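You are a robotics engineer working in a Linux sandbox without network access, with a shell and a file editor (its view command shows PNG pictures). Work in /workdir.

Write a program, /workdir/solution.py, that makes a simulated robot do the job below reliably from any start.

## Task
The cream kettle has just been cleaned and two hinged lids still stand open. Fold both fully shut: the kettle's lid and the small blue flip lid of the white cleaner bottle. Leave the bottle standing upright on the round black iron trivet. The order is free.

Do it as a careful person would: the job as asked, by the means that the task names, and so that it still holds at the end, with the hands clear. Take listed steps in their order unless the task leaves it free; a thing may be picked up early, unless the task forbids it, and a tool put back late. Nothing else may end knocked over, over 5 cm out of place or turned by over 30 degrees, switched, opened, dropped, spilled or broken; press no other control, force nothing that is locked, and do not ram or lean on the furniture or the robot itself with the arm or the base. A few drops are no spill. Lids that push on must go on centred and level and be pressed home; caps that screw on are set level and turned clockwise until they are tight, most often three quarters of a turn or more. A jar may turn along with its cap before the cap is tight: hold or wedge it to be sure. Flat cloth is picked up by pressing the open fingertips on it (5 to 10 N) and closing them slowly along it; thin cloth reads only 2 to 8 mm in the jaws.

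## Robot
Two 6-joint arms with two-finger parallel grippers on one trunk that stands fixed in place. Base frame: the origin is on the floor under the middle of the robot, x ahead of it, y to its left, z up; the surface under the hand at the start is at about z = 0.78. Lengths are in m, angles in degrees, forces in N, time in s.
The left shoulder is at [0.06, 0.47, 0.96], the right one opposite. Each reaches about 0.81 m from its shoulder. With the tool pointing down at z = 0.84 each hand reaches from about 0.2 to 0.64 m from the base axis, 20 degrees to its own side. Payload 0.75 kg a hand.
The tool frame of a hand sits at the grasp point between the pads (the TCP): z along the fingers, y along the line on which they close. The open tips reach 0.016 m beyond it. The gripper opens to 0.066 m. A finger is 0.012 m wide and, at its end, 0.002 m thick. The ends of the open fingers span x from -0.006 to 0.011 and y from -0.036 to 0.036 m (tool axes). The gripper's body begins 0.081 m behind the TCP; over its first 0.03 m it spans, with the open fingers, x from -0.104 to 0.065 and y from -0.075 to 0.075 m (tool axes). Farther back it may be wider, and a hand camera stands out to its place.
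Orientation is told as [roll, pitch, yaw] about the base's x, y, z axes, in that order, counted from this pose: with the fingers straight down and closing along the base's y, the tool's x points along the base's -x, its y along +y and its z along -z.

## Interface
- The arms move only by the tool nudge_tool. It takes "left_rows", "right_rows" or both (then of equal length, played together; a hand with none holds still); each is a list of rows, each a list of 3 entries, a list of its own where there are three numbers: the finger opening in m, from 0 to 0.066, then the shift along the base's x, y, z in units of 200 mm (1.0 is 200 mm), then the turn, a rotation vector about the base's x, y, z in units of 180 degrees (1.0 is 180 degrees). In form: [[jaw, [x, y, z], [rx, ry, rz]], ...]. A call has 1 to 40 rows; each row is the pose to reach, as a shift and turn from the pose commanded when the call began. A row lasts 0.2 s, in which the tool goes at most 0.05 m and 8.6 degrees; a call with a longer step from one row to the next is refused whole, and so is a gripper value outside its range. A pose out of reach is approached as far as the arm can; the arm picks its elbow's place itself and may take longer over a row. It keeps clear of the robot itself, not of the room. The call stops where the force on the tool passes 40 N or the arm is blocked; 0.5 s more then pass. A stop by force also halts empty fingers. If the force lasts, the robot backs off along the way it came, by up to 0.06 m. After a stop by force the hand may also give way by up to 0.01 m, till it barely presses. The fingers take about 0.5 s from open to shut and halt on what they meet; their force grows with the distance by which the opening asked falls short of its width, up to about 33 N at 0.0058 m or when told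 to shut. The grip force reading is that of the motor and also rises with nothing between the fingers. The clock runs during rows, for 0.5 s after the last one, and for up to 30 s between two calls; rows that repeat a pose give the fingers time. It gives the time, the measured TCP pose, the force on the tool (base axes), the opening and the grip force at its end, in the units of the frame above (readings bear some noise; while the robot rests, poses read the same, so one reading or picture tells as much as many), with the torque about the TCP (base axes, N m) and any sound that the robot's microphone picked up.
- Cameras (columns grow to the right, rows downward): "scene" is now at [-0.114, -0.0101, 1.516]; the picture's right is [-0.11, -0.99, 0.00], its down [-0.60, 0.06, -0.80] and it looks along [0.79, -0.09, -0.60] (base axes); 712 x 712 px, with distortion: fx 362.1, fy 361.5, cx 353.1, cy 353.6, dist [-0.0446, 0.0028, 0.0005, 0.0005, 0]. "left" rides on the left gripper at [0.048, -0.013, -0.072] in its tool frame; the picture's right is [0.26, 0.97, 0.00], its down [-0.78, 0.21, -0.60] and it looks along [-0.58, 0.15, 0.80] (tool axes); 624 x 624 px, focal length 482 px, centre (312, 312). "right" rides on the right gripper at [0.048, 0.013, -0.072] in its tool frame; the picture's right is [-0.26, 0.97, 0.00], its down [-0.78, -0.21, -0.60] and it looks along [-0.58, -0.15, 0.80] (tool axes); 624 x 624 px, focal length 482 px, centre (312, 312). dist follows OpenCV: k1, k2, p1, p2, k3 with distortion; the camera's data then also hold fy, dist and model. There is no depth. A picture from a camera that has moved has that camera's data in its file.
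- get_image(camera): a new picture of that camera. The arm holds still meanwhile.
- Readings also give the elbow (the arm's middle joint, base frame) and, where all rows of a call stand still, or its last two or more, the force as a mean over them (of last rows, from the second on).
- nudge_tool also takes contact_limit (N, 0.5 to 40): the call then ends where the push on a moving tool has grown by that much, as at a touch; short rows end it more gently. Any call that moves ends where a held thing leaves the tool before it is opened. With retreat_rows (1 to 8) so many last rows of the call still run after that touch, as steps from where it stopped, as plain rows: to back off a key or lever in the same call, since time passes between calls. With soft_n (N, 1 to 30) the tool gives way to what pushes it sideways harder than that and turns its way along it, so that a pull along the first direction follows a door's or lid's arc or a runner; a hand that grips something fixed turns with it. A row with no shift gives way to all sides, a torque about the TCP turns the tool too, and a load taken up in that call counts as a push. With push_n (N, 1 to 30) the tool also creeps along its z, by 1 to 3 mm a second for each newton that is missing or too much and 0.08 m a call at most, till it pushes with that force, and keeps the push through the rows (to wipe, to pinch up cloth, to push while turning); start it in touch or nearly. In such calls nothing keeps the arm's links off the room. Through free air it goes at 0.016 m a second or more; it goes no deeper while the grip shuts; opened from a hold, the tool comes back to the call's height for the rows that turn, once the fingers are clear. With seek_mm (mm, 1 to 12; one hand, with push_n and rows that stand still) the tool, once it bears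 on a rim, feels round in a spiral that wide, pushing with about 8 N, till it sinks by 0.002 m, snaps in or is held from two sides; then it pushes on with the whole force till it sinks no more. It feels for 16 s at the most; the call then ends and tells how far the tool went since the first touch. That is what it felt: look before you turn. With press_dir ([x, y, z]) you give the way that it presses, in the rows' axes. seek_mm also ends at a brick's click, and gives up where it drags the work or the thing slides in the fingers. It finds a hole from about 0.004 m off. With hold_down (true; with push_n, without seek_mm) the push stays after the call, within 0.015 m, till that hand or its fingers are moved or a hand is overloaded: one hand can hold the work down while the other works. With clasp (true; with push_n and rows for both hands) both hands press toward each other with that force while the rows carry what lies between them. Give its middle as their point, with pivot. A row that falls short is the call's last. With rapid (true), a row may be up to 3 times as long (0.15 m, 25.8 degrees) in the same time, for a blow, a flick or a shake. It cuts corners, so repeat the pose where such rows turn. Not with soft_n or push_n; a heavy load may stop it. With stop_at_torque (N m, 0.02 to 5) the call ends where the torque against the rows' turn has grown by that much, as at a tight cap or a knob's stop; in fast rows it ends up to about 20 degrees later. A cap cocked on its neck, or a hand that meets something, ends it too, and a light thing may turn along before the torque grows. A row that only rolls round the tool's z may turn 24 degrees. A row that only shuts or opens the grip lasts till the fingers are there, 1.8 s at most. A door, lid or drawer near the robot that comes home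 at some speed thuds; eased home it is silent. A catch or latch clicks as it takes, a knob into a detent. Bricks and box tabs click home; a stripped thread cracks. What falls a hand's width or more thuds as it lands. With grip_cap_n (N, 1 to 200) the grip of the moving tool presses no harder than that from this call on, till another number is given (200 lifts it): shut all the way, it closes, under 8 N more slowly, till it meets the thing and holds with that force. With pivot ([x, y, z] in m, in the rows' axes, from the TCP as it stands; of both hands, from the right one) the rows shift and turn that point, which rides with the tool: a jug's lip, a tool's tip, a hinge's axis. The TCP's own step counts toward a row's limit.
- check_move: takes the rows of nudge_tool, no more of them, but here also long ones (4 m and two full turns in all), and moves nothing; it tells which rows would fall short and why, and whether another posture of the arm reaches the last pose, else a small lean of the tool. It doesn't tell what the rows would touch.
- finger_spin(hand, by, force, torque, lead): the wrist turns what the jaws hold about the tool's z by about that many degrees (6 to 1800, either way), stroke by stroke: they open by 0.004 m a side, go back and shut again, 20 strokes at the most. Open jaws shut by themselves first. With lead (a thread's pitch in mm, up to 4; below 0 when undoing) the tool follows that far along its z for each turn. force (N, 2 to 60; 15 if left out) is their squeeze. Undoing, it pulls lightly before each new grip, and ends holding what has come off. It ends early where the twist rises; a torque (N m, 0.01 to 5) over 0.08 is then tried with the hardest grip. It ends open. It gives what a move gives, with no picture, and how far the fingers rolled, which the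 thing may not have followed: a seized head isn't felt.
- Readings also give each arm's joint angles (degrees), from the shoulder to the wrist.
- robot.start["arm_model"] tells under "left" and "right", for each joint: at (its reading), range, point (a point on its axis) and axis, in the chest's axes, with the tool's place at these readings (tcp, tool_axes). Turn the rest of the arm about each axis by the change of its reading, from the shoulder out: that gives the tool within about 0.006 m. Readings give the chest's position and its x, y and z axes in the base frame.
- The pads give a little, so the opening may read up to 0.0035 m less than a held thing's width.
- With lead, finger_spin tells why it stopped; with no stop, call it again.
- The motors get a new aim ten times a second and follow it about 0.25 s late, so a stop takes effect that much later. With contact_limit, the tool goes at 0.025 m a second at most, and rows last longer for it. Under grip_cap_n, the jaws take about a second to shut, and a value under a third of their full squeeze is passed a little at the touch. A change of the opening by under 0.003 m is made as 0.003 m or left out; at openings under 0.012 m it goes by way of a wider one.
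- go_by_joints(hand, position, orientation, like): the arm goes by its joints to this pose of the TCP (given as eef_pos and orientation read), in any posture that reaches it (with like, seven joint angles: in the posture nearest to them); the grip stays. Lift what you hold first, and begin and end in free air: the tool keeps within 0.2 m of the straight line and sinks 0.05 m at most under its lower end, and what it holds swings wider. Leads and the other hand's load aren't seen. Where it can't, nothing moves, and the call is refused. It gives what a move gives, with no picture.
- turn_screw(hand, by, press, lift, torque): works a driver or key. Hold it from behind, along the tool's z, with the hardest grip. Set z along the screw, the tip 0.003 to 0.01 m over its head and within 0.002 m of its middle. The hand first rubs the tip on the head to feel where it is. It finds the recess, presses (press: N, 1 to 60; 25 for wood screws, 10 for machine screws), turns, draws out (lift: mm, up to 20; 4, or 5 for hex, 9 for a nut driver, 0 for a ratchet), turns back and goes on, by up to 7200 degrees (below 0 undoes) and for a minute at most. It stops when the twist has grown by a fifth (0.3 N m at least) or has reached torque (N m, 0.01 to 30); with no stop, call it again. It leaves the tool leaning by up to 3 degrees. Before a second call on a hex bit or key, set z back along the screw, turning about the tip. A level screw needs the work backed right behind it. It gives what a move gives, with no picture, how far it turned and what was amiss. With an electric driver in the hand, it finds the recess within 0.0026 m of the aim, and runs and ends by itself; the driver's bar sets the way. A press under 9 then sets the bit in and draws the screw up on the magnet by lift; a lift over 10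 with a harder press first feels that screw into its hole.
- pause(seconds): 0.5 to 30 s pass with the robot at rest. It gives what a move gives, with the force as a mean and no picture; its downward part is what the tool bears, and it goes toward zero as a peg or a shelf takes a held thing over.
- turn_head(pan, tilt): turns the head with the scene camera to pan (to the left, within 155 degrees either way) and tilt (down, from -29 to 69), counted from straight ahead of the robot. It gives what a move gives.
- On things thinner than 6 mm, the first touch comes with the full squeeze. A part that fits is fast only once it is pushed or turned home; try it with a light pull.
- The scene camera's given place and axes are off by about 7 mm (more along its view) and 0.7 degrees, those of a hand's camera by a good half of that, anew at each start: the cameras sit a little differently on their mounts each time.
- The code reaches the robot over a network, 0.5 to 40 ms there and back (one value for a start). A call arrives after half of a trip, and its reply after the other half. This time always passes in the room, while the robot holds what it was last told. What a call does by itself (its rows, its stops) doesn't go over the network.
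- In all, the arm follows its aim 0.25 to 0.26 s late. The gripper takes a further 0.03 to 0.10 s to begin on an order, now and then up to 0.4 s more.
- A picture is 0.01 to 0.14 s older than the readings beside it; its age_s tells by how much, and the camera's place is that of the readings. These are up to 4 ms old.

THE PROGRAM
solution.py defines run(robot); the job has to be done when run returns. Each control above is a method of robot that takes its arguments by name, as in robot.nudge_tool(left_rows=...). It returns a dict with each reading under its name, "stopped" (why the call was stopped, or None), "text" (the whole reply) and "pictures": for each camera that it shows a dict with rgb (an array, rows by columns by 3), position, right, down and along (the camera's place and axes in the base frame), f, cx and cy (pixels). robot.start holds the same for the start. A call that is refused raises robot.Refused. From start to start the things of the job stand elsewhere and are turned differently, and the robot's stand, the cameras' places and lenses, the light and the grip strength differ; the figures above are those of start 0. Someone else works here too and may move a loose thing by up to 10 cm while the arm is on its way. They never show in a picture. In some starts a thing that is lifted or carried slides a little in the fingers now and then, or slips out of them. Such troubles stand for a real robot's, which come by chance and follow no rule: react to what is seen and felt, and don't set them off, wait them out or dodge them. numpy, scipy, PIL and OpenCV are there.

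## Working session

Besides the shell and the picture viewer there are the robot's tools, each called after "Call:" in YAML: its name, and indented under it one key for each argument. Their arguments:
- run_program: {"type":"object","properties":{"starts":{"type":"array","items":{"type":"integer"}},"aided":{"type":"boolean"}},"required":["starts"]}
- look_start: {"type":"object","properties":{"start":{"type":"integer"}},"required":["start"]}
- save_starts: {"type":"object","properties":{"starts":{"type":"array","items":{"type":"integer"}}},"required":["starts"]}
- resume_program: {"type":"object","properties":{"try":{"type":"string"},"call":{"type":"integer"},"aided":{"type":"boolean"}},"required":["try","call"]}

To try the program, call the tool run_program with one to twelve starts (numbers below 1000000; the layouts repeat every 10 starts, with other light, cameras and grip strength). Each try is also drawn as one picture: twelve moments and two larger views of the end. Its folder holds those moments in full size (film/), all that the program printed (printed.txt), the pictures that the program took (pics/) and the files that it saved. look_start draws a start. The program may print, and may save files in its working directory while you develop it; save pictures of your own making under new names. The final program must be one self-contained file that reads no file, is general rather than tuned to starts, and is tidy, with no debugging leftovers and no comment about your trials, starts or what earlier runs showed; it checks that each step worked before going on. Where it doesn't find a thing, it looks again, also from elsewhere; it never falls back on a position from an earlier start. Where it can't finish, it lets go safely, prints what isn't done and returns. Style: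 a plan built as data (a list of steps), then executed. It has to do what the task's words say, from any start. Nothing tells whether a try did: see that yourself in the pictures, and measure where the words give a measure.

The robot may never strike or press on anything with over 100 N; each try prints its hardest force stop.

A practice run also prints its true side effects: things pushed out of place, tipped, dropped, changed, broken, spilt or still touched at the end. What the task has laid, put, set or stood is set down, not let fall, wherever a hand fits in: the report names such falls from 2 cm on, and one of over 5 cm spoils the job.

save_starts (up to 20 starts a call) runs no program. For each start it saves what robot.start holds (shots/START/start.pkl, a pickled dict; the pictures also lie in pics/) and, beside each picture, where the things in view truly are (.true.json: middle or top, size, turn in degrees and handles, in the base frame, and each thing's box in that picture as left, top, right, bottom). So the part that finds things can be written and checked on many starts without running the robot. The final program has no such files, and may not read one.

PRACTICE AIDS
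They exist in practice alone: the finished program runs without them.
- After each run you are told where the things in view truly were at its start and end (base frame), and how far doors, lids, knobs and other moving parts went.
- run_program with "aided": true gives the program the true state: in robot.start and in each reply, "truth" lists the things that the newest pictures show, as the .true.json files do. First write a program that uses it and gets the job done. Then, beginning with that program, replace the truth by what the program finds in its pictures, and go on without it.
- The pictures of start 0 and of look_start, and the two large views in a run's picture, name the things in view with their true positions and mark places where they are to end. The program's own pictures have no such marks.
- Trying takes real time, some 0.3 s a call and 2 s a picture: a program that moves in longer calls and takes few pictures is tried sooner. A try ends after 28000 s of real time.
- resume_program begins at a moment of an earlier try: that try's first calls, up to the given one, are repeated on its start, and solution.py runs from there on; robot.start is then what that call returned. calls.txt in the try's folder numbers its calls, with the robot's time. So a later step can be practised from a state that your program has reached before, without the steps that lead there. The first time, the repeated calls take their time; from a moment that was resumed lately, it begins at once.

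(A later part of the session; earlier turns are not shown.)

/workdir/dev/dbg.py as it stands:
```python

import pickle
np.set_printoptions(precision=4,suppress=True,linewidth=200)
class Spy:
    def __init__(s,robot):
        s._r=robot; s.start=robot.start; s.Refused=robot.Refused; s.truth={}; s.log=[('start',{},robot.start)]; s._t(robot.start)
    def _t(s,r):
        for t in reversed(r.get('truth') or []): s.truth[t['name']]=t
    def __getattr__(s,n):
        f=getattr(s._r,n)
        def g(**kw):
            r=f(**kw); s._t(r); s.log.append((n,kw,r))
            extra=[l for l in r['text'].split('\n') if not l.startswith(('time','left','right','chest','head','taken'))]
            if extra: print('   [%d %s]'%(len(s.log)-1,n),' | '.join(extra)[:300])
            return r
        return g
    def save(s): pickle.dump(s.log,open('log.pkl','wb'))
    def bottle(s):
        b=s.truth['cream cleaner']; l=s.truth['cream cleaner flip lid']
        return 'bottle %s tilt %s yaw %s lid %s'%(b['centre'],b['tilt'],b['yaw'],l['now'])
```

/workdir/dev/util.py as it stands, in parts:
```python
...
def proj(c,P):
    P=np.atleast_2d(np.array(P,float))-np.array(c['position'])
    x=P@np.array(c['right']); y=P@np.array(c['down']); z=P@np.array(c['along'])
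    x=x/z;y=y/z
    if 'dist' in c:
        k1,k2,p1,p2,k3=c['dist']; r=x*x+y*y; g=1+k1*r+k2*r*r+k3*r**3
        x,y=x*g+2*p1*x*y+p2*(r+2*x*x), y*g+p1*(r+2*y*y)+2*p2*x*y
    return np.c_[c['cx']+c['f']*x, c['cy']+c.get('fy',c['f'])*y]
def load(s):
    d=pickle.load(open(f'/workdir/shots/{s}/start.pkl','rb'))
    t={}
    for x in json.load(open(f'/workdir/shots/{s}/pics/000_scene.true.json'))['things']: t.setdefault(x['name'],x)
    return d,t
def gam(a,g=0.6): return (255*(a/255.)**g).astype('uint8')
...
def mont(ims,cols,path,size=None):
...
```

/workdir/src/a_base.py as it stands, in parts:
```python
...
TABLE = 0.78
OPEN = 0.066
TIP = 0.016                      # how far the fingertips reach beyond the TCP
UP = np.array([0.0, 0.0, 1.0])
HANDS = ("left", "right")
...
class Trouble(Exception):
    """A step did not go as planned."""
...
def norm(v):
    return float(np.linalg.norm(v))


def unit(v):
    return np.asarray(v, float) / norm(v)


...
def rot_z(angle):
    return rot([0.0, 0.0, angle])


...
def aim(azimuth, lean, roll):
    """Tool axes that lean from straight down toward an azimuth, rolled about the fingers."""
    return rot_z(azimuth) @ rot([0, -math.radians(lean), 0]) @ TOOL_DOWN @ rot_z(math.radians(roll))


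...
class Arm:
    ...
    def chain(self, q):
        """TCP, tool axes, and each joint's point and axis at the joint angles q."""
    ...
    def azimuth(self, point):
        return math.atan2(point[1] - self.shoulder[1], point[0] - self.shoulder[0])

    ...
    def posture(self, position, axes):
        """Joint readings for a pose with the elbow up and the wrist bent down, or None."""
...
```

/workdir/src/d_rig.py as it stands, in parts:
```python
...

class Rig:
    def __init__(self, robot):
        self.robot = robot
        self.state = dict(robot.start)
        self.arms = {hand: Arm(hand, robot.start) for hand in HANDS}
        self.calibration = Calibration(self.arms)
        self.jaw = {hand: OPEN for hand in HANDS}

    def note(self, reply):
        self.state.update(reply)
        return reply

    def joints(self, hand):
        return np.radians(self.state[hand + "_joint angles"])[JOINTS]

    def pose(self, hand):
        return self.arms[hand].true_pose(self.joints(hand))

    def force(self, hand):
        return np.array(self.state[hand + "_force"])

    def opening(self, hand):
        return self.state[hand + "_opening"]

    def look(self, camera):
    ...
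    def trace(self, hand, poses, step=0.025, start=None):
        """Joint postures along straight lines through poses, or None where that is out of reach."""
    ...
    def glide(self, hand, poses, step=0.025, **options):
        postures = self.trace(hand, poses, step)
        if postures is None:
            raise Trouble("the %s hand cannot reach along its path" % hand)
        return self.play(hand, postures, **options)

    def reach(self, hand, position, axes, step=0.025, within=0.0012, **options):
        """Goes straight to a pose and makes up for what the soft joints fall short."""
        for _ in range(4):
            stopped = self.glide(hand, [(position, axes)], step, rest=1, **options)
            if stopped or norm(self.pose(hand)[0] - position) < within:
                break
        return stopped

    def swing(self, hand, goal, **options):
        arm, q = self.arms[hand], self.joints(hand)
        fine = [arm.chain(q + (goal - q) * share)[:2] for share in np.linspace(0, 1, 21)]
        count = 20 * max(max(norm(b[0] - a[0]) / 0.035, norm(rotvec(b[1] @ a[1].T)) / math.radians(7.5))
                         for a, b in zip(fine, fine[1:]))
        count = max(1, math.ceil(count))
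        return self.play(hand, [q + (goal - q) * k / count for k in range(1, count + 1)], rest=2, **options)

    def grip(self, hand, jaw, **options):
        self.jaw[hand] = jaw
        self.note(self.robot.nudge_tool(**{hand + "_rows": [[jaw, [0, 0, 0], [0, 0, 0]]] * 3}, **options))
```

```bash
cd /workdir/dev; cat > t5.py <<'E'
from util import *
L=pickle.load(open('../runs/003_start3/log.pkl','rb'))
P=[(i,k['camera'],r['pictures'][k['camera']]) for i,(n,k,r) in enumerate(L) if n=='get_image']
print([(i,c) for i,c,p in P])
H=[gam(p['rgb'],0.6) for i,c,p in P if c!='scene']
mont([H[i] for i in (4,5,7,10)],4,'../m0.png',(480,480))
S=[p for i,c,p in P if c=='scene']
ims=[]
for p in S[3:11]:
    u,v=proj(p,[.455,-.191,1.0])[0].astype(int); ims.append(cv2.resize(gam(p['rgb'][v-60:v+40,u-50:u+50],0.5),(400,400),interpolation=cv2.INTER_CUBIC))
mont(ims,4,'../m1.png')
E
python3 t5.py
```

```text
[(3, 'scene'), (4, 'right'), (6, 'right'), (8, 'right'), (10, 'right'), (12, 'right'), (13, 'scene'), (15, 'scene'), (20, 'scene'), (24, 'scene'), (28, 'scene'), (31, 'scene'), (33, 'scene'), (35, 'scene'), (40, 'scene'), (45, 'scene'), (47, 'scene'), (49, 'scene'), (51, 'scene'), (53, 'right'), (54, 'scene'), (57, 'left'), (59, 'left'), (61, 'left'), (63, 'left'), (66, 'scene'), (71, 'scene'), (74, 'scene'), (77, 'scene'), (82, 'scene'), (86, 'scene'), (89, 'scene'), (91, 'scene'), (93, 'scene'), (95, 'scene'), (97, 'left'), (98, 'scene')]
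```

View /workdir/m0.png

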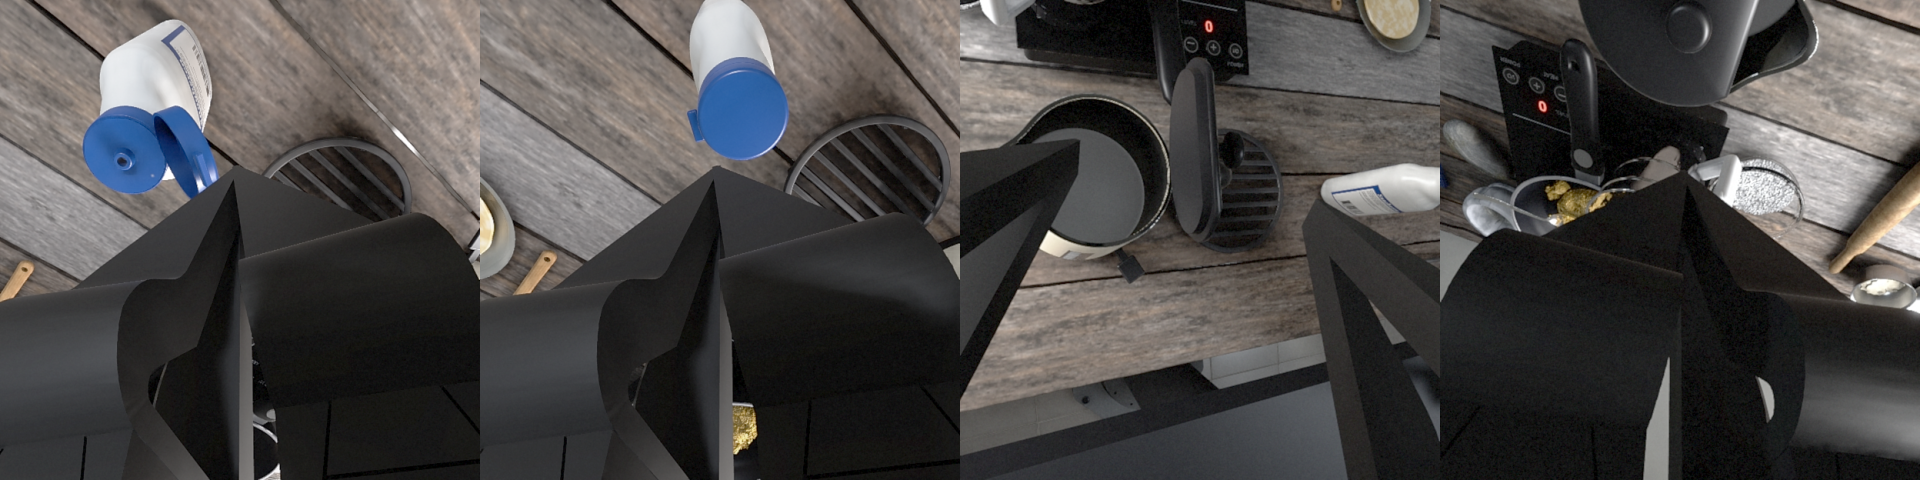

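View /workdir/m1.png

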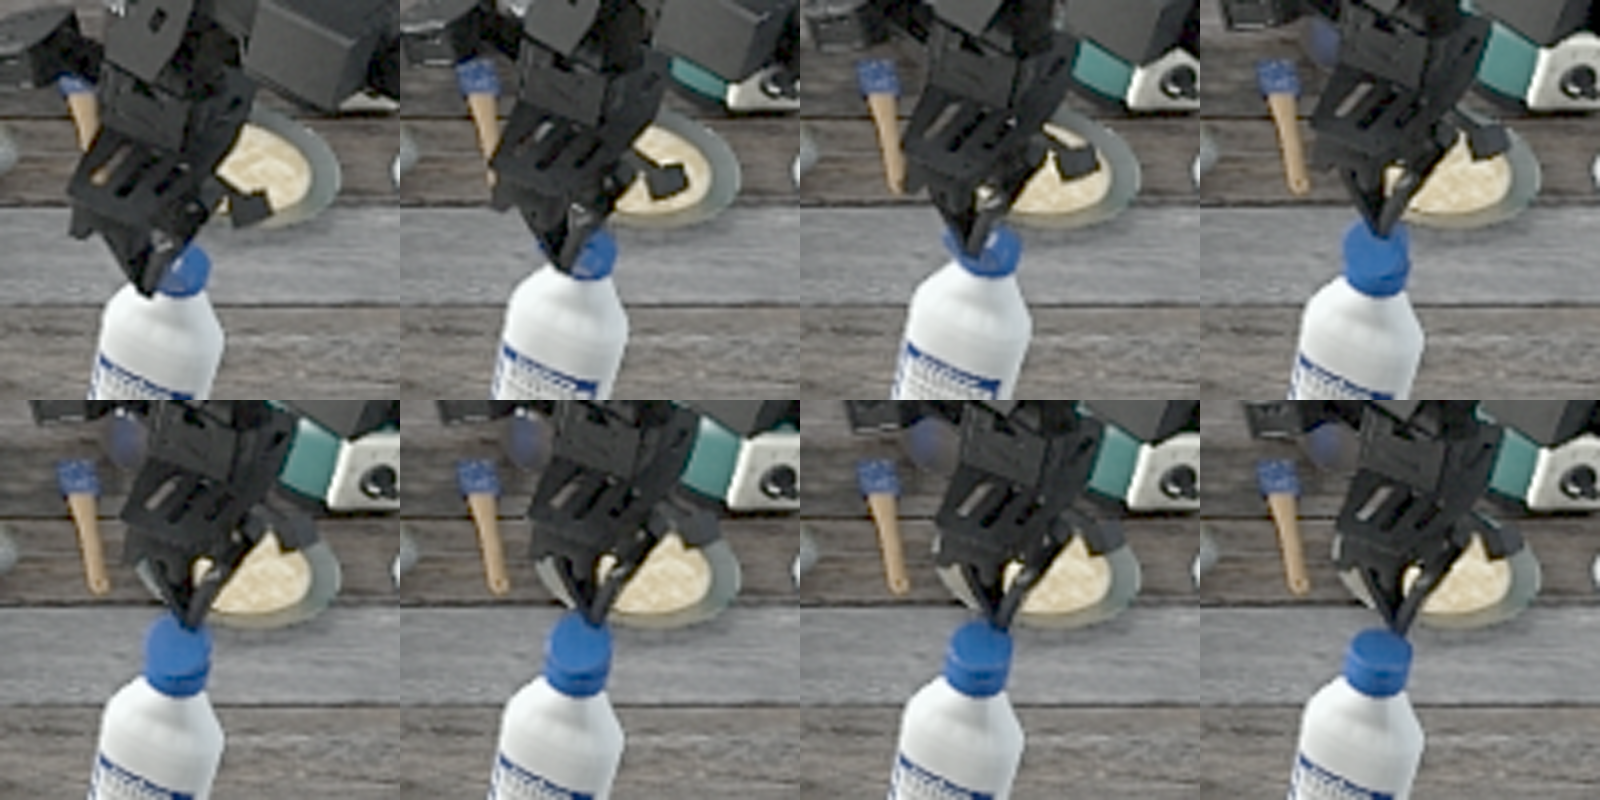

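```bash
cd /workdir/dev; cat > e3.py <<'E'
def go(rig,h,p,lean,roll,**kw):
    arm=rig.arms[h]; p=np.array(p); q=arm.posture(p,aim(arm.azimuth(p),lean,roll)); rig.swing(h,q,**kw)
def run(robot):
    robot=Spy(robot); rig=Rig(robot); V=[]
    try:
        rig.note(robot.turn_head(pan=0,tilt=48))
        go(rig,'right',[.3,-.3,1.17],0,0); rig.look('scene'); rig.look('right')
        go(rig,'right',[.42,-.2,1.17],45,160); rig.look('right')
        go(rig,'right',[.35,-.1,1.15],70,160); rig.look('right')
        go(rig,'right',[.33,-.3,1.17],10,-70); rig.look('right')
        h='left'
        go(rig,h,[.3,.3,1.2],0,0); rig.look(h)
        go(rig,h,[.42,.25,1.2],45,160); rig.look(h)
        go(rig,h,[.36,.25,1.17],70,160); rig.look(h)
        go(rig,h,[.3,.3,1.2],0,0)
        go(rig,h,[.22,.12,1.1],40,0)
        for roll in (-75,15,105):
            go(rig,'right',[.28,-.03,1.06],0,roll,jaw=0.0); v=rig.look(h); V.append((v.rgb,v.position,v.axes,rig.pose('right')))
        rig.grip('right',OPEN); v=rig.look(h); V.append((v.rgb,v.position,v.axes,rig.pose('right')))
        pickle.dump(V,open('V.pkl','wb'))
        go(rig,h,[.25,.45,1.2],0,0)
        h='right'; arm=rig.arms[h]
        go(rig,'right',[.3,-.3,1.17],0,0)
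        rig.look('scene')
        b=np.array(robot.truth['cream cleaner']['centre']); b[2]=0.972
        t=np.array(robot.truth['trivet']['top']); t[2]=0.972+0.018
        R=aim(arm.azimuth(b),50,0); Z=R[:,2]
        rig.swing(h,arm.posture(b-0.08*Z+UP*0.03,R)); rig.reach(h,b-0.06*Z,R); rig.look(h)
        rig.reach(h,b,R,0.01); rig.look(h)
        rig.grip(h,0.0,grip_cap_n=10); print(rig.opening(h),rig.state['right_finger_force']); rig.look(h); print(robot.bottle())
        rig.grip(h,0.0,grip_cap_n=200); print(rig.opening(h),rig.state['right_finger_force'],rig.force(h))
        rig.reach(h,b+UP*0.045,R,0.005); rig.look(h); rig.look('scene'); print(robot.bottle(),rig.pose(h)[0],rig.force(h),rig.opening(h))
        R2=aim(arm.azimuth(t),50,0)
        rig.reach(h,t+UP*0.025,R2,0.01); rig.look(h); rig.look('scene'); print(robot.bottle(),rig.pose(h)[0],rig.force(h),rig.opening(h))
        for dz in (0.01,0.005,0.002,0,-0.002,-0.004):
            rig.glide(h,[(t+UP*dz,R2)],0.002,rest=3); robot.get_image(camera='scene'); print(dz,robot.bottle(),rig.pose(h)[0],rig.force(h))
        rig.grip(h,0.05); rig.grip(h,OPEN); rig.look(h); print(robot.bottle(),rig.pose(h)[0])
        rig.glide(h,[(rig.pose(h)[0]-0.08*R2[:,2],R2)],0.01); rig.look(h); rig.look('scene'); print(robot.bottle())
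    finally: robot.save()
E
cat ../src/a_base.py ../src/b_sight.py ../src/d_rig.py dbg.py e3.py > ../solution.py
```

```text
(no output)
```

Call:
run_program:
  starts: [0]
  aided: true

```text
start 0: the program ran to its end; ended at 109 s after 69 calls; force stops 0; side effects: none; picture: runs/004_start0/film.png
truly, at the start (base frame, m): kettle lid middle [0.471, 0.177, 1.036], turned to 82.0 degrees (shut 0.0, open 82.0); cream cleaner flip lid middle [0.5, -0.196, 1.002], turned to 120.0 degrees (shut 0.0, open 150.0); cream cleaner middle [0.482, -0.224, 0.883], turned -33.0 degrees; trivet top [0.47, 0.02, 0.798], turned -90.0 degrees; wooden spatula middle [0.33, 0.65, 0.786], turned -90.0 degrees; turner middle [0.33, -0.4, 0.79], turned -90.0 degrees
truly, at the end (base frame, m): kettle lid middle [0.471, 0.177, 1.036], turned to 82.0 degrees (shut 0.0, open 82.0); cream cleaner flip lid middle [0.471, 0.056, 1.02], turned to 120.2 degrees (shut 0.0, open 150.0); cream cleaner middle [0.464, 0.024, 0.901], turned -13.0 degrees; trivet top [0.47, 0.02, 0.798], turned -90.0 degrees; trivet middle [0.47, 0.02, 0.789], turned -90.0 degrees; hob power key middle [0.648, 0.025, 0.84], slid to -0.0 (shut 0.0, open 0.002); kettle middle [0.47, 0.199, 0.878], turned -90.0 degrees; hob plus key middle [0.648, 0.057, 0.84], slid to -0.0 (shut 0.0, open 0.002); kettle switch middle [0.373, 0.175, 0.802], turned to 0.0 degrees (shut 0.0, open 14.0); hob minus key middle [0.648, 0.088, 0.84], slid to -0.0 (shut 0.0, open 0.002); mixer jar middle [0.675, 0.246, 0.903], turned 132.0 degrees; frying pan middle [0.758, 0.139, 0.873], turned -179.0 degrees; steel spoon middle [0.826, 0.052, 0.887], turned 90.0 degrees; turner middle [0.33, -0.4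, 0.79], turned -90.0 degrees
truly, parts that move: kettle lid turns from 0 (shut) to 82 (open) degrees: 82 at the start, 82 to 82 on the way, 82 at the end; cream cleaner flip lid turns from 0 (shut) to 150 (open) degrees: 120 at the start, 120 to 120.2 on the way, 120.2 at the end; kettle switch turns from 0 (shut) to 14 (open) degrees: 0 at the start, 0 to 0 on the way, 0 at the end; hob power key slides from 0 (shut) to 2 (open) mm: -0 at the start, -0 to -0 on the way, -0 at the end; hob minus key slides from 0 (shut) to 2 (open) mm: -0 at the start, -0 to -0 on the way, -0 at the end; hob plus key slides from 0 (shut) to 2 (open) mm: -0 at the start, -0 to -0 on the way, -0 at the end
0.0385 7.9
bottle [0.482, -0.224, 0.883] tilt 0 yaw -33.0 lid 120.0
0.0364 32.5 [-2.6 -0.4  3.1]
bottle [0.483, -0.223, 0.928] tilt 2 yaw -34.0 lid 120.1 [ 0.4836 -0.224   1.0193] [16.3  8.7 -6.9] 0.036
bottle [0.464, 0.021, 0.922] tilt 2 yaw -14.0 lid 120.1 [0.4694 0.0205 1.015 ] [-14.8 -18.9 -11.2] 0.0358
0.01 bottle [0.465, 0.022, 0.912] tilt 2 yaw -14.0 lid 120.2 [0.4705 0.0213 1.0054] [ 1.4  0.8 -0.1]
0.005 bottle [0.464, 0.02, 0.902] tilt 2 yaw -14.0 lid 120.2 [0.4696 0.02   0.995 ] [0.7 1.2 0.9]
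0.002 bottle [0.464, 0.021, 0.901] tilt 1 yaw -14.0 lid 120.2 [0.4703 0.0209 0.9945] [3.6 3.7 2.5]
0 bottle [0.465, 0.022, 0.901] tilt 1 yaw -14.0 lid 120.2 [0.471  0.0217 0.9944] [5.7 9.4 5.5]
-0.002 bottle [0.464, 0.022, 0.901] tilt 1 yaw -14.0 lid 120.2 [0.47   0.0222 0.9942] [3.8 6.9 4.7]
-0.004 bottle [0.464, 0.021, 0.901] tilt 1 yaw -14.0 lid 120.2 [0.47   0.0218 0.9951] [ 8.5 12.   9.9]
bottle [0.464, 0.024, 0.901] tilt 0 yaw -14.0 lid 120.2 [0.4686 0.0177 0.9869]
bottle [0.464, 0.024, 0.901] tilt 0 yaw -13.0 lid 120.2
```

```bash
cd /workdir/dev; cat > t6.py <<'E'
from util import *
V=pickle.load(open('../runs/004_start0/V.pkl','rb'))
ims=[]
for rgb,p,A,(t,R) in V:
    c=dict(position=p,right=A[:,0],down=A[:,1],along=A[:,2],f=481.8,cx=311.5,cy=311.5)
    k=2; im=cv2.resize(gam(rgb,0.45),None,fx=k,fy=k,interpolation=cv2.INTER_CUBIC)
    v=R.T@(t-p); print(v/np.linalg.norm(v),np.linalg.norm(v))
    a=0 if abs(v[1])>abs(v[0]) else 1
    for z in np.arange(-0.064,0.017,0.02):
        for w in np.arange(-0.04,0.041,0.01):
            q=np.zeros(3); q[a]=w; q[2]=z
            u=(proj(c,t+R@q)[0]+.5)*k-.5; cv2.circle(im,tuple(np.int32(u)),2,(0,255,0) if w>=0 else (255,0,0),-1)
    u=np.int32(proj(c,t-0.025*R[:,2])[0]*k); u=np.clip(u,310,1248-310)
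    ims.append(im[u[1]-310:u[1]+310,u[0]-310:u[0]+310])
mont(ims[:3],3,'../m0.png')
L=pickle.load(open('../runs/004_start0/log.pkl','rb'))
P=[gam(r['pictures']['right']['rgb'],0.6) for i,(n,k,r) in enumerate(L) if n=='get_image' and k['camera']=='right']
mont([P[i] for i in (4,6,8,10)],4,'../m1.png',(450,450))
E
python3 t6.py
```

```text
[0.89410795 0.37921873 0.23825224] 0.25833755046352963
[ 0.3773903  -0.89325954  0.24426205] 0.2560253768643932
[-0.89629636 -0.36459481  0.25243505] 0.2572797320815776
[-0.89508976 -0.36464189  0.25661374] 0.25695516126096546
```

View /workdir/m0.png

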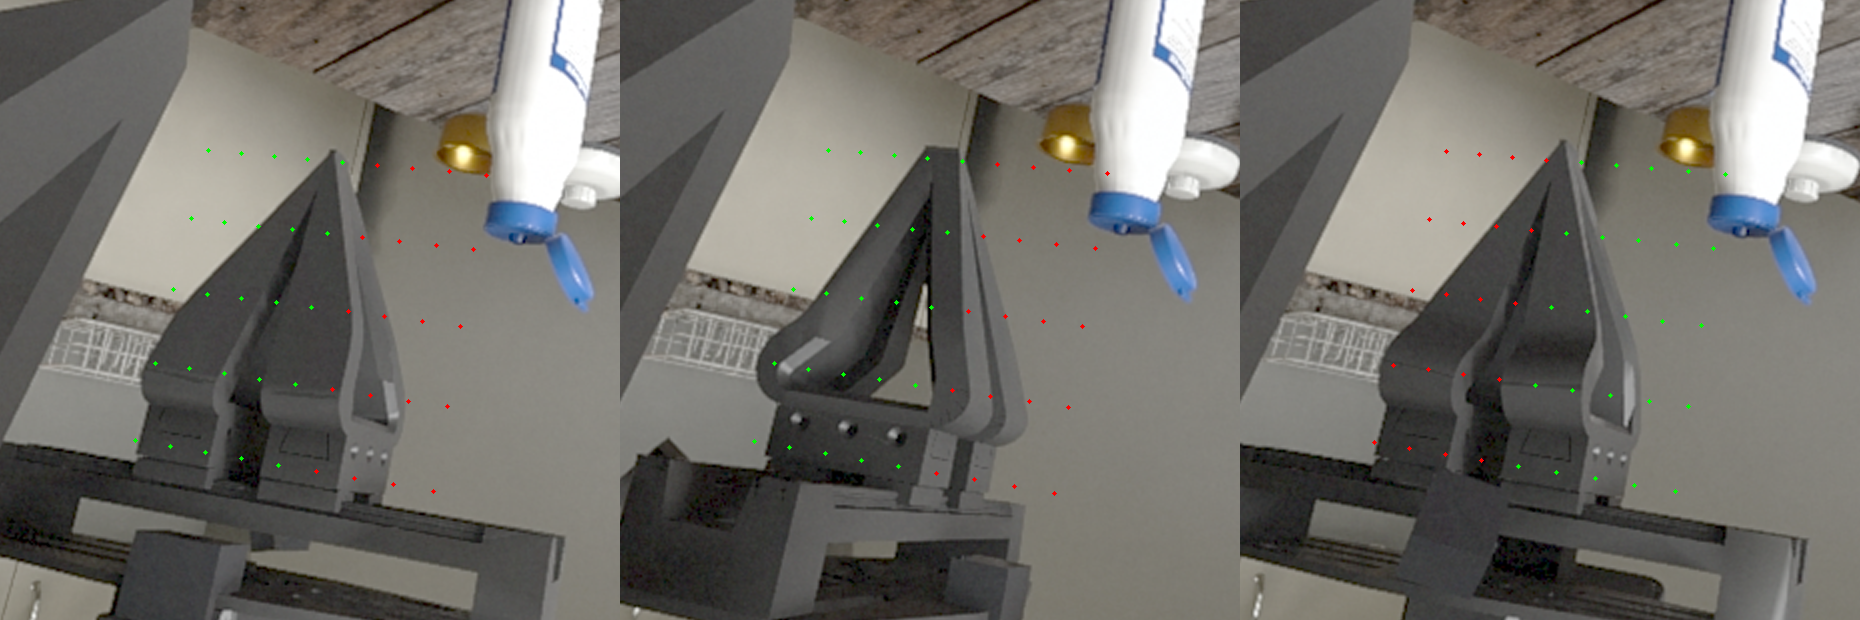

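View /workdir/m1.png

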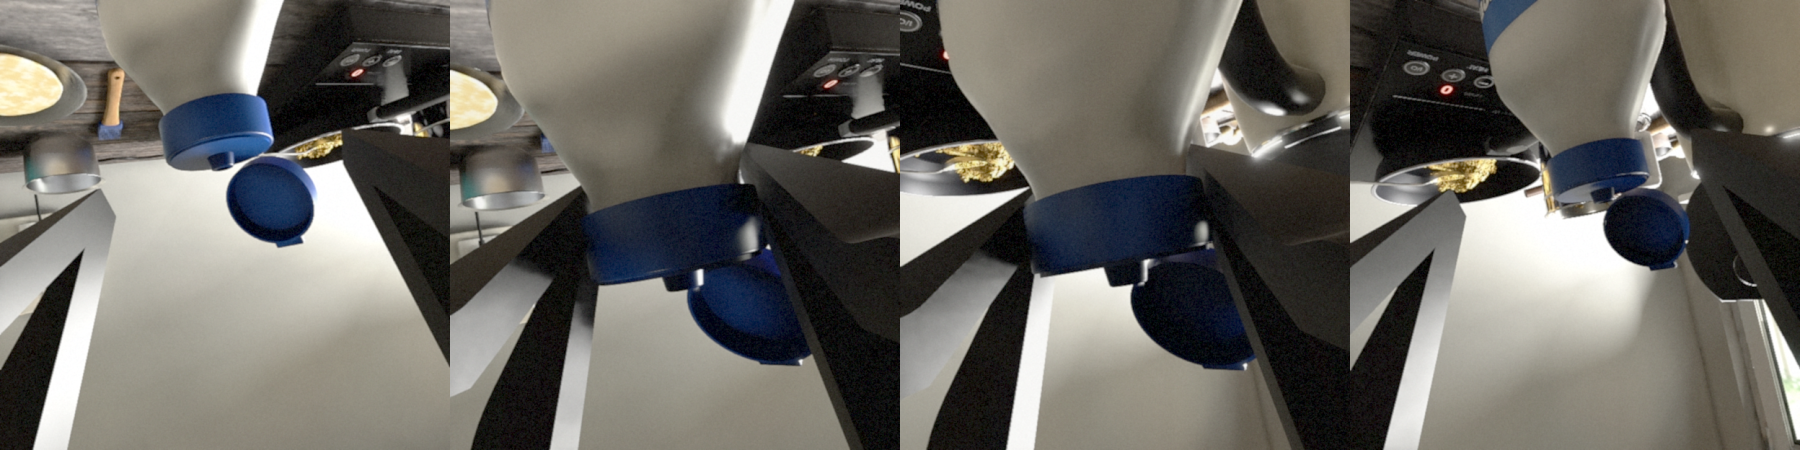

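```bash
cd /workdir/src; python3 - <<'E'
s=open('d_rig.py').read()
s=s.replace('''        self.jaw = {hand: OPEN for hand in HANDS}

    def note(self, reply):
        self.state.update(reply)
''','''        self.jaw = {hand: OPEN for hand in HANDS}
        self.sounds = ""

    def note(self, reply):
        self.state.update(reply)
        self.sounds += str(reply.get("heard", ""))
''')
s+='''
    def bear_down(self, hand, depth, lag, step=0.002):
        """Sinks by steps until the hand stays behind its command by lag; returns whether it did."""
        arm, start = self.arms[hand], self.joints(hand)
        top, axes = self.pose(hand)
        asked = 0.0
        while asked < depth + lag:
            stopped = self.nudge(hand, -step * UP)
            asked += step
            behind = asked - (top[2] - self.pose(hand)[0][2])
            if stopped or behind > lag:
                return True
        return False

    def nudge(self, hand, shift, **options):
        rows = [[self.jaw[hand], (shift / 0.2).tolist(), [0, 0, 0]]] * 2
        return self.note(self.robot.nudge_tool(**{hand + "_rows": rows}, **options))["stopped"]

    def room(self, hand, q, posts):
        """Least gap between the hand with its forearm and upright cylinders (x, y, radius, top)."""
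        arm = self.arms[hand]
        tcp, tool, points, _ = arm.chain(q + arm.offset)
        forearm = np.linspace(points[4], points[2], 5)
        centres = np.vstack([tcp + HAND_BALLS[:, :3] @ tool.T, forearm])
        radii = np.r_[HAND_BALLS[:, 3], [0.05] * len(forearm)]
        posts = np.array(posts)
        aside = np.linalg.norm(centres[:, None, :2] - posts[:, :2], axis=2) - posts[:, 2]
        above = centres[:, 2:] - posts[:, 3]
        return (np.hypot(np.maximum(aside, 0), np.maximum(above, 0)) - radii[:, None]).min()

    def travel(self, hand, goal, posts, **options):
        """Swings a hand to a posture, with the shoulder raised as far as it takes to pass over the posts."""
        start = self.joints(hand)
        needed = min(0.025, self.room(hand, start, posts), self.room(hand, goal, posts)) - 0.005
        for raised in np.radians([0, 8, 16, 24, 32]):
            lift = np.array([0, -raised, 0, 0, 0, 0])
            stops = [start, start + lift, goal + lift, goal] if raised else [start, goal]
            if all(self.room(hand, q, posts) > needed for a, b in zip(stops, stops[1:]) for q in np.linspace(a, b, 25)):
                for stop in stops[1:]:
                    if self.swing(hand, stop, **options):
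                        raise Trouble("the %s hand was stopped on its way" % hand)
                return
        raise Trouble("the %s hand finds no clear way" % hand)
'''
s=s.replace('''class Rig:
''','''# Balls (x, y, z in tool axes, radius) that enclose the open gripper with its cameras.
HAND_BALLS = np.array([[0, 0.033, 0.005, 0.013], [0, -0.033, 0.005, 0.013], [0, 0, 0.005, 0.013],
                       [0.01, 0.04, -0.04, 0.03], [0.01, -0.04, -0.04, 0.03],
                       [0.02, 0.06, -0.1, 0.045], [0.02, -0.06, -0.1, 0.045], [0.03, 0, -0.09, 0.045],
                       [-0.085, 0, -0.115, 0.045], [0, 0, -0.16, 0.05]])


class Rig:
''')
open('d_rig.py','w').write(s)
E
cat > ../dev/e4.py <<'E'

CAP_TOP, CAP_RADIUS = 0.205, 0.02
FLIP_HINGE = np.array([0.0, 0.02, 0.207])
FLIP_THICK = 0.008
KETTLE_HINGE = np.array([-0.062, 0.0, 0.199])
TRIVET_TOP = 0.018
GRIP_HEIGHT = 0.193

@dataclass
class Thing:
    foot: np.ndarray
    axes: np.ndarray
    lid: float = 0.0
    def at(self, points): return self.foot + np.asarray(points) @ self.axes.T

class Job:
    def __init__(s, robot):
        s.robot=robot; s.rig=Rig(robot); s.kettle=s.bottle=s.trivet=None
    def see(s):
        T=s.robot.truth
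        b=T['cream cleaner']; s.bottle=Thing(np.array(b['centre'])-UP*0.103,rot_z(math.radians(b['yaw'])),T['cream cleaner flip lid']['now'])
        L=T['kettle lid']; u=np.cross(UP,unit(L['axis'])); s.kettle=Thing(np.array(L['pivot'])+0.062*u-0.199*UP,rot_z(math.atan2(u[1],u[0])),L['now'])
        t=T['trivet']; c=np.array(t.get('top',t.get('centre'))); c[2]=TABLE; s.trivet=Thing(c,rot_z(math.radians(t['yaw'])))
    def posts(s, bottle=True):
        if s.kettle is None: return [[0.6,0,0.4,1.11]]
        P=[[0.6,0,0.45,TABLE+0.04]]+[[0.85,y,0.23,1.0] for y in np.arange(-.6,.61,.15)]
        P+=[[*s.kettle.foot[:2],0.08,TABLE+0.225],[*s.kettle.at([-0.11,0,0])[:2],0.03,TABLE+0.19]]
        if s.kettle.lid>10: P+=[[*s.kettle.at([-0.055,y,0])[:2],0.03,TABLE+0.32] for y in (-0.035,0,0.035)]
        if bottle:
            P+=[[*s.bottle.foot[:2],0.042,s.bottle.foot[2]+0.17],[*s.bottle.foot[:2],0.022,s.bottle.foot[2]+0.216]]
            if s.bottle.lid>10: P+=[[*s.bottle.at([0,0.03,0])[:2],0.022,s.bottle.foot[2]+0.25]]
        return P
    def go(s,h,p,lean,roll):
        arm=s.rig.arms[h]; p=np.array(p)*[1,arm.side,1]
        s.rig.travel(h,arm.posture(p,aim(arm.azimuth(p),lean,roll)),s.posts(),jaw=OPEN)
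    def park(s,h): s.go(h,[0.27,0.45,1.19],0,0)

def survey(job):
    rig=job.rig
    for h in HANDS: job.park(h)
    rig.note(job.robot.turn_head(pan=0,tilt=48)); rig.look('scene')
    for h in ('right','left'):
        for p,lean,roll in (([.3,.3,1.19],0,0),([.44,.17,1.2],45,160),([.36,.12,1.21],65,160),([.3,.2,1.18],10,30)):
            job.go(h,p,lean,roll*-rig.arms[h].side); rig.look(h)
        job.park(h)
    rig.look('scene'); job.see()

def stroke_posture(job,h,points,u,posts,best_slope):
    arm=job.rig.arms[h]; options=[]
    for lean in (0,10,20,30,40,50):
        for azimuth in np.radians(np.arange(0,360,30)) if lean else [0]:
            z=aim(azimuth,lean,0)[:,2]
            for twist in (0,15,-15):
                ahead=rot_z(math.radians(twist))@u
                x=-unit(ahead-z*(ahead@z))
                slope=math.radians(13)-math.atan2(z@u,-z[2])
                aside=math.asin(z@np.cross(UP,u))
                cost=abs(math.degrees(slope)-best_slope)+0.3*abs(math.degrees(aside))+0.4*abs(twist)
                options.append((cost,slope,np.c_[x,np.cross(z,x),z]))
    for cost,slope,axes in sorted(options,key=lambda o:o[0]):
        poses=[(p-axes@[-0.005,0,TIP],axes) for p in points(slope)]
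        q=arm.posture(*poses[0])
        path=None if q is None else job.rig.trace(h,poses,0.05,start=q)
        if path and all(p[2]>math.radians(25) and p[4]>math.radians(15) and abs(p[5])<math.radians(168) and job.rig.room(h,p,posts)>0.005 for p in path):
            print('stroke cost %.0f slope %.0f'%(cost,math.degrees(slope)),np.degrees(q).round())
            return q,poses
    raise Trouble('no posture')

def shut_flip(job):
    rig=job.rig; h='right'
    for attempt in range(3):
        b=job.bottle; piv=b.at(FLIP_HINGE); u=-b.axes[:,1]
        def on(a,r,t=FLIP_THICK):
            a=math.radians(a); return piv+u*(r*math.cos(a)-t*math.sin(a))+UP*(r*math.sin(a)+t*math.cos(a))
        def points(slope):
            P=[]
            for a in np.linspace(b.lid+18,90,5):
                d=0.009+0.00037*(a-90); P.append(on(a,0.04)-d*(UP+u*math.tan(max(slope,math.radians(90-a)))))
            P+=[on(a,0.031) for a in (75,60,45)]+[on(30,0.03),on(20,0.029),on(12,0.028)]
            return [np.r_[P[0][:2],piv[2]+0.065]]+P
        posts=job.posts(False)
        q,poses=stroke_posture(job,h,points,u,posts,0)
        rig.travel(h,q,job.posts(),jaw=OPEN); rig.look(h); job.see()
        if norm(job.bottle.foot-b.foot)<0.004: break
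        print('MOVED',b.foot,job.bottle.foot)
    rig.grip(h,0.0); rig.sounds=''
    rig.reach(h,*poses[1],0.012)
    def show(k):
        job.robot.get_image(camera='scene'); p,R=rig.pose(h); d=p+R@[-0.005,0,TIP]-piv; e=p-poses[min(k,len(poses)-1)][0]
        print(k,'tip %.4f %.4f'%(d@u,d[2]),'err',(e*1000).round(1),job.robot.bottle())
    for k in range(2,len(poses)):
        rig.glide(h,[poses[k]],0.003,rest=1)
        if k in (3,4,5,6,8,11): show(k)
    print(rig.bear_down(h,0.012,0.004),rig.force(h)); show(99)
    p,R=rig.pose(h); rig.glide(h,[(p+UP*0.06,R)],0.008); rig.grip(h,OPEN); rig.look(h); job.see()

def shut_kettle(job):
    rig=job.rig; h='left'
    for attempt in range(3):
        k=job.kettle; piv=k.at(KETTLE_HINGE); u=k.axes[:,0]
        def on(a,r,t=0.01):
            a=math.radians(a); return piv+u*(r*math.cos(a)-t*math.sin(a))+UP*(r*math.sin(a)+t*math.cos(a))
        def points(slope):
            back=on(82,0.115)-0.02*(UP+u*math.tan(slope))-0.025*u
            return [back+UP*0.05,back]+[on(a,0.1) for a in (75,60,45,30,15,5)]
        lid=k.lid; k.lid=0; posts=job.posts()[:]; k.lid=lid
        posts=[p for p in posts if norm(np.array(p[:2])-k.foot[:2])>0.01]
        q,poses=stroke_posture(job,h,points,u,posts,20)
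        rig.travel(h,q,job.posts(),jaw=OPEN); rig.look(h); job.see()
        if norm(job.kettle.foot-k.foot)<0.004: break
        print('MOVED',k.foot,job.kettle.foot)
    rig.grip(h,0.0); rig.reach(h,*poses[1],0.012,within=0.003)
    rig.glide(h,poses[2:],0.006,rest=1)
    print(rig.bear_down(h,0.02,0.004),rig.force(h)); p,R=rig.pose(h); d=p+R@[-0.005,0,TIP]-piv; print('kettle tip %.4f %.4f'%(d@u,d[2]))
    rig.glide(h,[(p+UP*0.08,R)],0.012); job.see(); job.kettle.lid=0
    job.go(h,[.44,.17,1.2],45,-160); rig.look(h); job.go(h,[.3,.2,1.18],10,-30); rig.look(h); job.park(h); rig.look('scene'); job.see()

def carry(job):
    rig=job.rig; h='right'; arm=rig.arms[h]
    job.go(h,[.44,.17,1.2],45,160); rig.look(h); job.see()
    for attempt in range(3):
        b=job.bottle; g=b.at([0,0,GRIP_HEIGHT]); R=aim(arm.azimuth(g),50,0); Z=R[:,2]
        rig.travel(h,arm.posture(g-0.085*Z,R),job.posts(),jaw=OPEN); rig.look(h); job.see()
        if norm(job.bottle.foot-b.foot)<0.004: break
        print('MOVED',b.foot,job.bottle.foot)
    rig.reach(h,g-0.03*Z,R,0.012); rig.reach(h,g+0.002*Z,R,0.008)
    rig.grip(h,0.0,grip_cap_n=8); rig.grip(h,0.0,grip_cap_n=200); rig.look(h); print('grip',rig.opening(h),rig.state[h+'_finger_force'],job.robot.bottle())
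    def show(tag):
        rig.look(h); rig.look('scene'); job.see(); print(tag,rig.pose(h)[0],rig.opening(h),job.robot.bottle(),job.trivet.foot)
    print(rig.reach(h,g+UP*0.035,R,0.005,within=0.003)); show('lifted')
    t=job.trivet.foot+UP*(TRIVET_TOP+GRIP_HEIGHT); R2=aim(arm.azimuth(t),50,0)
    print(rig.reach(h,t+UP*0.017,R2,0.01,within=0.003)); show('over')
    if rig.opening(h)>0.02:
        rig.glide(h,[(t+UP*0.008,R2)],0.003,rest=1)
        print(rig.bear_down(h,0.02,0.004),rig.pose(h)[0],rig.force(h))
        rig.nudge(h,UP*0.003)
    rig.grip(h,0.046); rig.grip(h,OPEN); p,R=rig.pose(h); print('released',p)
    rig.glide(h,[(p-0.09*R[:,2],R)],0.01); show('off')
    job.go(h,[.44,.1,1.2],45,160); rig.look(h); job.park(h); rig.look('scene'); print(job.robot.bottle())

def run(robot):
    robot=Spy(robot); job=Job(robot)
    try:
        for step in (survey,shut_kettle,shut_flip,carry): step(job)
    finally:
        robot.save()
E
cd ../dev; cat ../src/a_base.py ../src/b_sight.py ../src/d_rig.py dbg.py e4.py > ../solution.py
```

```text
(no output)
```

Call:
run_program:
  starts: [0,1]
  aided: true

```text
start 0: the program ran to its end; ended at 179 s after 117 calls; force stops 0; side effects: none; picture: runs/005_start0/film.png
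truly, at the start (base frame, m): kettle lid middle [0.471, 0.177, 1.036], turned to 82.0 degrees (shut 0.0, open 82.0); cream cleaner flip lid middle [0.5, -0.196, 1.002], turned to 120.0 degrees (shut 0.0, open 150.0); cream cleaner middle [0.482, -0.224, 0.883], turned -33.0 degrees; trivet top [0.47, 0.02, 0.798], turned -90.0 degrees; wooden spatula middle [0.33, 0.65, 0.786], turned -90.0 degrees; turner middle [0.33, -0.4, 0.79], turned -90.0 degrees
truly, at the end (base frame, m): kettle lid middle [0.471, 0.177, 1.036], turned to 81.8 degrees (shut 0.0, open 82.0); cream cleaner flip lid middle [0.469, 0.029, 1.008], turned to -0.0 degrees (shut 0.0, open 150.0); cream cleaner middle [0.469, 0.029, 0.901], turned -12.0 degrees; trivet top [0.47, 0.02, 0.798], turned -90.0 degrees; turner middle [0.33, -0.4, 0.79], turned -90.0 degrees
truly, parts that move: kettle lid turns from 0 (shut) to 82 (open) degrees: 82 at the start, 81.8 to 82 on the way, 81.8 at the end; cream cleaner flip lid turns from 0 (shut) to 150 (open) degrees: 120 at the start, -0 to 120.7 on the way, -0 at the end; kettle switch turns from 0 (shut) to 14 (open) degrees: 0 at the start, 0 to 0 on the way, 0 at the end; hob minus key slides from 0 (shut) to 2 (open) mm: -0 at the start, -0 to -0 on the way, -0 at the end; hob plus key slides from 0 (shut) to 2 (open) mm: -0 at the start, -0 to -0 on the way, -0 at the end; hob power key slides from 0 (shut) to 2 (open) mm: -0 at the start, -0 to -0 on the way, -0 at the end
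stroke cost 8 slope 23 [ 41.  26.  40.  -6.  96. 129.]
True [ 9.8 -6.3  5.1]
kettle tip 0.1026 0.0189
stroke cost 20 slope 14 [ 42.  41.  29. -24. 104. 157.]
3 tip -0.0288 0.0164 err [1.2 0.1 1. ] bottle [0.482, -0.224, 0.883] tilt 0 yaw -33.0 lid 111.7
4 tip -0.0204 0.0243 err [-0.1  1.1  0.2] bottle [0.482, -0.224, 0.883] tilt 0 yaw -33.0 lid 100.2
5 tip -0.0095 0.0320 err [-0.1 -0.8  1. ] bottle [0.482, -0.224, 0.883] tilt 0 yaw -33.0 lid 87.5
6 tip 0.0013 0.0323 err [-0.8 -0.6  0.3] bottle [0.482, -0.224, 0.883] tilt 0 yaw -33.0 lid 71.3
8 tip 0.0160 0.0280 err [-0.1  0.4  0.5] bottle [0.482, -0.224, 0.883] tilt 0 yaw -33.0 lid 44.4
11 tip 0.0256 0.0162 err [ 0.5 -0.3  2.6] bottle [0.482, -0.224, 0.883] tilt 0 yaw -33.0 lid 15.7
   [70 nudge_tool] heard: click
True [12.4 12.6  7.7]
99 tip 0.0269 0.0091 err [ 0.  -1.6 -4.5] bottle [0.482, -0.224, 0.883] tilt 0 yaw -33.0 lid -0.0
grip 0.0387 30.5 bottle [0.482, -0.223, 0.883] tilt 0 yaw -33.0 lid -0.0
None
lifted [ 0.4828 -0.2243  1.01  ] 0.0365 bottle [0.481, -0.223, 0.916] tilt 4 yaw -33.0 lid -0.0 [0.47 0.02 0.78]
None
over [0.4698 0.0202 1.0087] 0.0364 bottle [0.465, 0.022, 0.914] tilt 4 yaw -13.0 lid -0.0 [0.47 0.02 0.78]
True [0.4722 0.0222 0.9961] [2.7 2.9 3. ]
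released [0.4707 0.0228 0.9958]
off [ 0.43   -0.0263  1.0459] 0.0655 bottle [0.469, 0.029, 0.901] tilt 0 yaw -12.0 lid -0.0 [0.47 0.02 0.78]
bottle [0.469, 0.029, 0.901] tilt 0 yaw -12.0 lid -0.0

start 1: the program ran to its end; ended at 163 s after 98 calls; force stops 0; side effects: none; picture: runs/005_start1/film.png
truly, at the start (base frame, m): kettle lid middle [0.471, 0.127, 1.036], turned to 82.0 degrees (shut 0.0, open 82.0); cream cleaner flip lid middle [0.286, -0.23, 1.002], turned to 120.0 degrees (shut 0.0, open 150.0); cream cleaner middle [0.319, -0.227, 0.883], turned 94.0 degrees; trivet top [0.47, -0.03, 0.798], turned -90.0 degrees; wooden spatula middle [0.33, 0.6, 0.786], turned -90.0 degrees; turner middle [0.33, -0.45, 0.79], turned -90.0 degrees
truly, at the end (base frame, m): kettle lid middle [0.471, 0.177, 0.979], turned to -0.0 degrees (shut 0.0, open 82.0); cream cleaner flip lid middle [0.476, -0.034, 1.008], turned to -0.0 degrees (shut 0.0, open 150.0); cream cleaner middle [0.476, -0.034, 0.901], turned 95.0 degrees; trivet top [0.47, -0.03, 0.798], turned -90.0 degrees; turner middle [0.33, -0.45, 0.79], turned -90.0 degrees; wooden spatula middle [0.33, 0.6, 0.786], turned -90.0 degrees
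truly, parts that move: kettle lid turns from 0 (shut) to 82 (open) degrees: 82 at the start, -0 to 82 on the way, -0 at the end; cream cleaner flip lid turns from 0 (shut) to 150 (open) degrees: 120 at the start, -0 to 120 on the way, -0 at the end; hob power key slides from 0 (shut) to 2 (open) mm: -0 at the start, -0 to -0 on the way, -0 at the end; kettle switch turns from 0 (shut) to 14 (open) degrees: 0 at the start, 0 to 0 on the way, 0 at the end; hob minus key slides from 0 (shut) to 2 (open) mm: -0 at the start, -0 to -0 on the way, -0 at the end; hob plus key slides from 0 (shut) to 2 (open) mm: -0 at the start, -0 to -0 on the way, -0 at the end
stroke cost 16 slope 13 [ 49.  34.  29. -17.  96. 134.]
   [29 nudge_tool] heard: click
True [ 8.7 -9.2  7.5]
kettle tip 0.1007 0.0291
stroke cost 3 slope 3 [ 56. -15. 106.  -7.  82.  48.]
3 tip -0.0247 0.0144 err [-0.  -0.4 -1. ] bottle [0.319, -0.227, 0.883] tilt 0 yaw 94.0 lid 113.0
4 tip -0.0166 0.0247 err [0.2 0.5 0.6] bottle [0.319, -0.227, 0.883] tilt 0 yaw 94.0 lid 102.0
5 tip -0.0086 0.0310 err [-0.1 -0.8  0. ] bottle [0.319, -0.227, 0.883] tilt 0 yaw 94.0 lid 90.1
6 tip -0.0010 0.0318 err [-1.1 -0.7 -0.2] bottle [0.319, -0.227, 0.883] tilt 0 yaw 94.0 lid 78.2
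8 tip 0.0174 0.0270 err [ 1.1  1.  -0.6] bottle [0.319, -0.227, 0.883] tilt 0 yaw 94.0 lid 41.8
   [59 nudge_tool] heard: click
11 tip 0.0260 0.0125 err [ 0.3  0.6 -1.1] bottle [0.319, -0.227, 0.883] tilt 0 yaw 94.0 lid -0.0
True [ 4.5  4.6 18.4]
99 tip 0.0281 0.0119 err [ 2.2  0.9 -1.8] bottle [0.32, -0.227, 0.883] tilt 1 yaw 94.0 lid -0.0
grip 0.0413 31.9 bottle [0.319, -0.227, 0.883] tilt 0 yaw 94.0 lid -0.0
None
lifted [ 0.3197 -0.2272  1.0084] 0.0355 bottle [0.319, -0.233, 0.915] tilt 2 yaw 92.0 lid -0.0 [ 0.47 -0.03  0.78]
None
over [ 0.4711 -0.0302  1.0095] 0.0355 bottle [0.473, -0.035, 0.918] tilt 3 yaw 96.0 lid -0.0 [ 0.47 -0.03  0.78]
True [ 0.4715 -0.0293  0.9995] [-1.7 -3.6 -1.8]
released [ 0.4699 -0.0274  1.0007]
off [ 0.4281 -0.073   1.0583] 0.0656 bottle [0.476, -0.034, 0.901] tilt 0 yaw 95.0 lid -0.0 [ 0.47 -0.03  0.78]
bottle [0.476, -0.034, 0.901] tilt 0 yaw 95.0 lid -0.0
```

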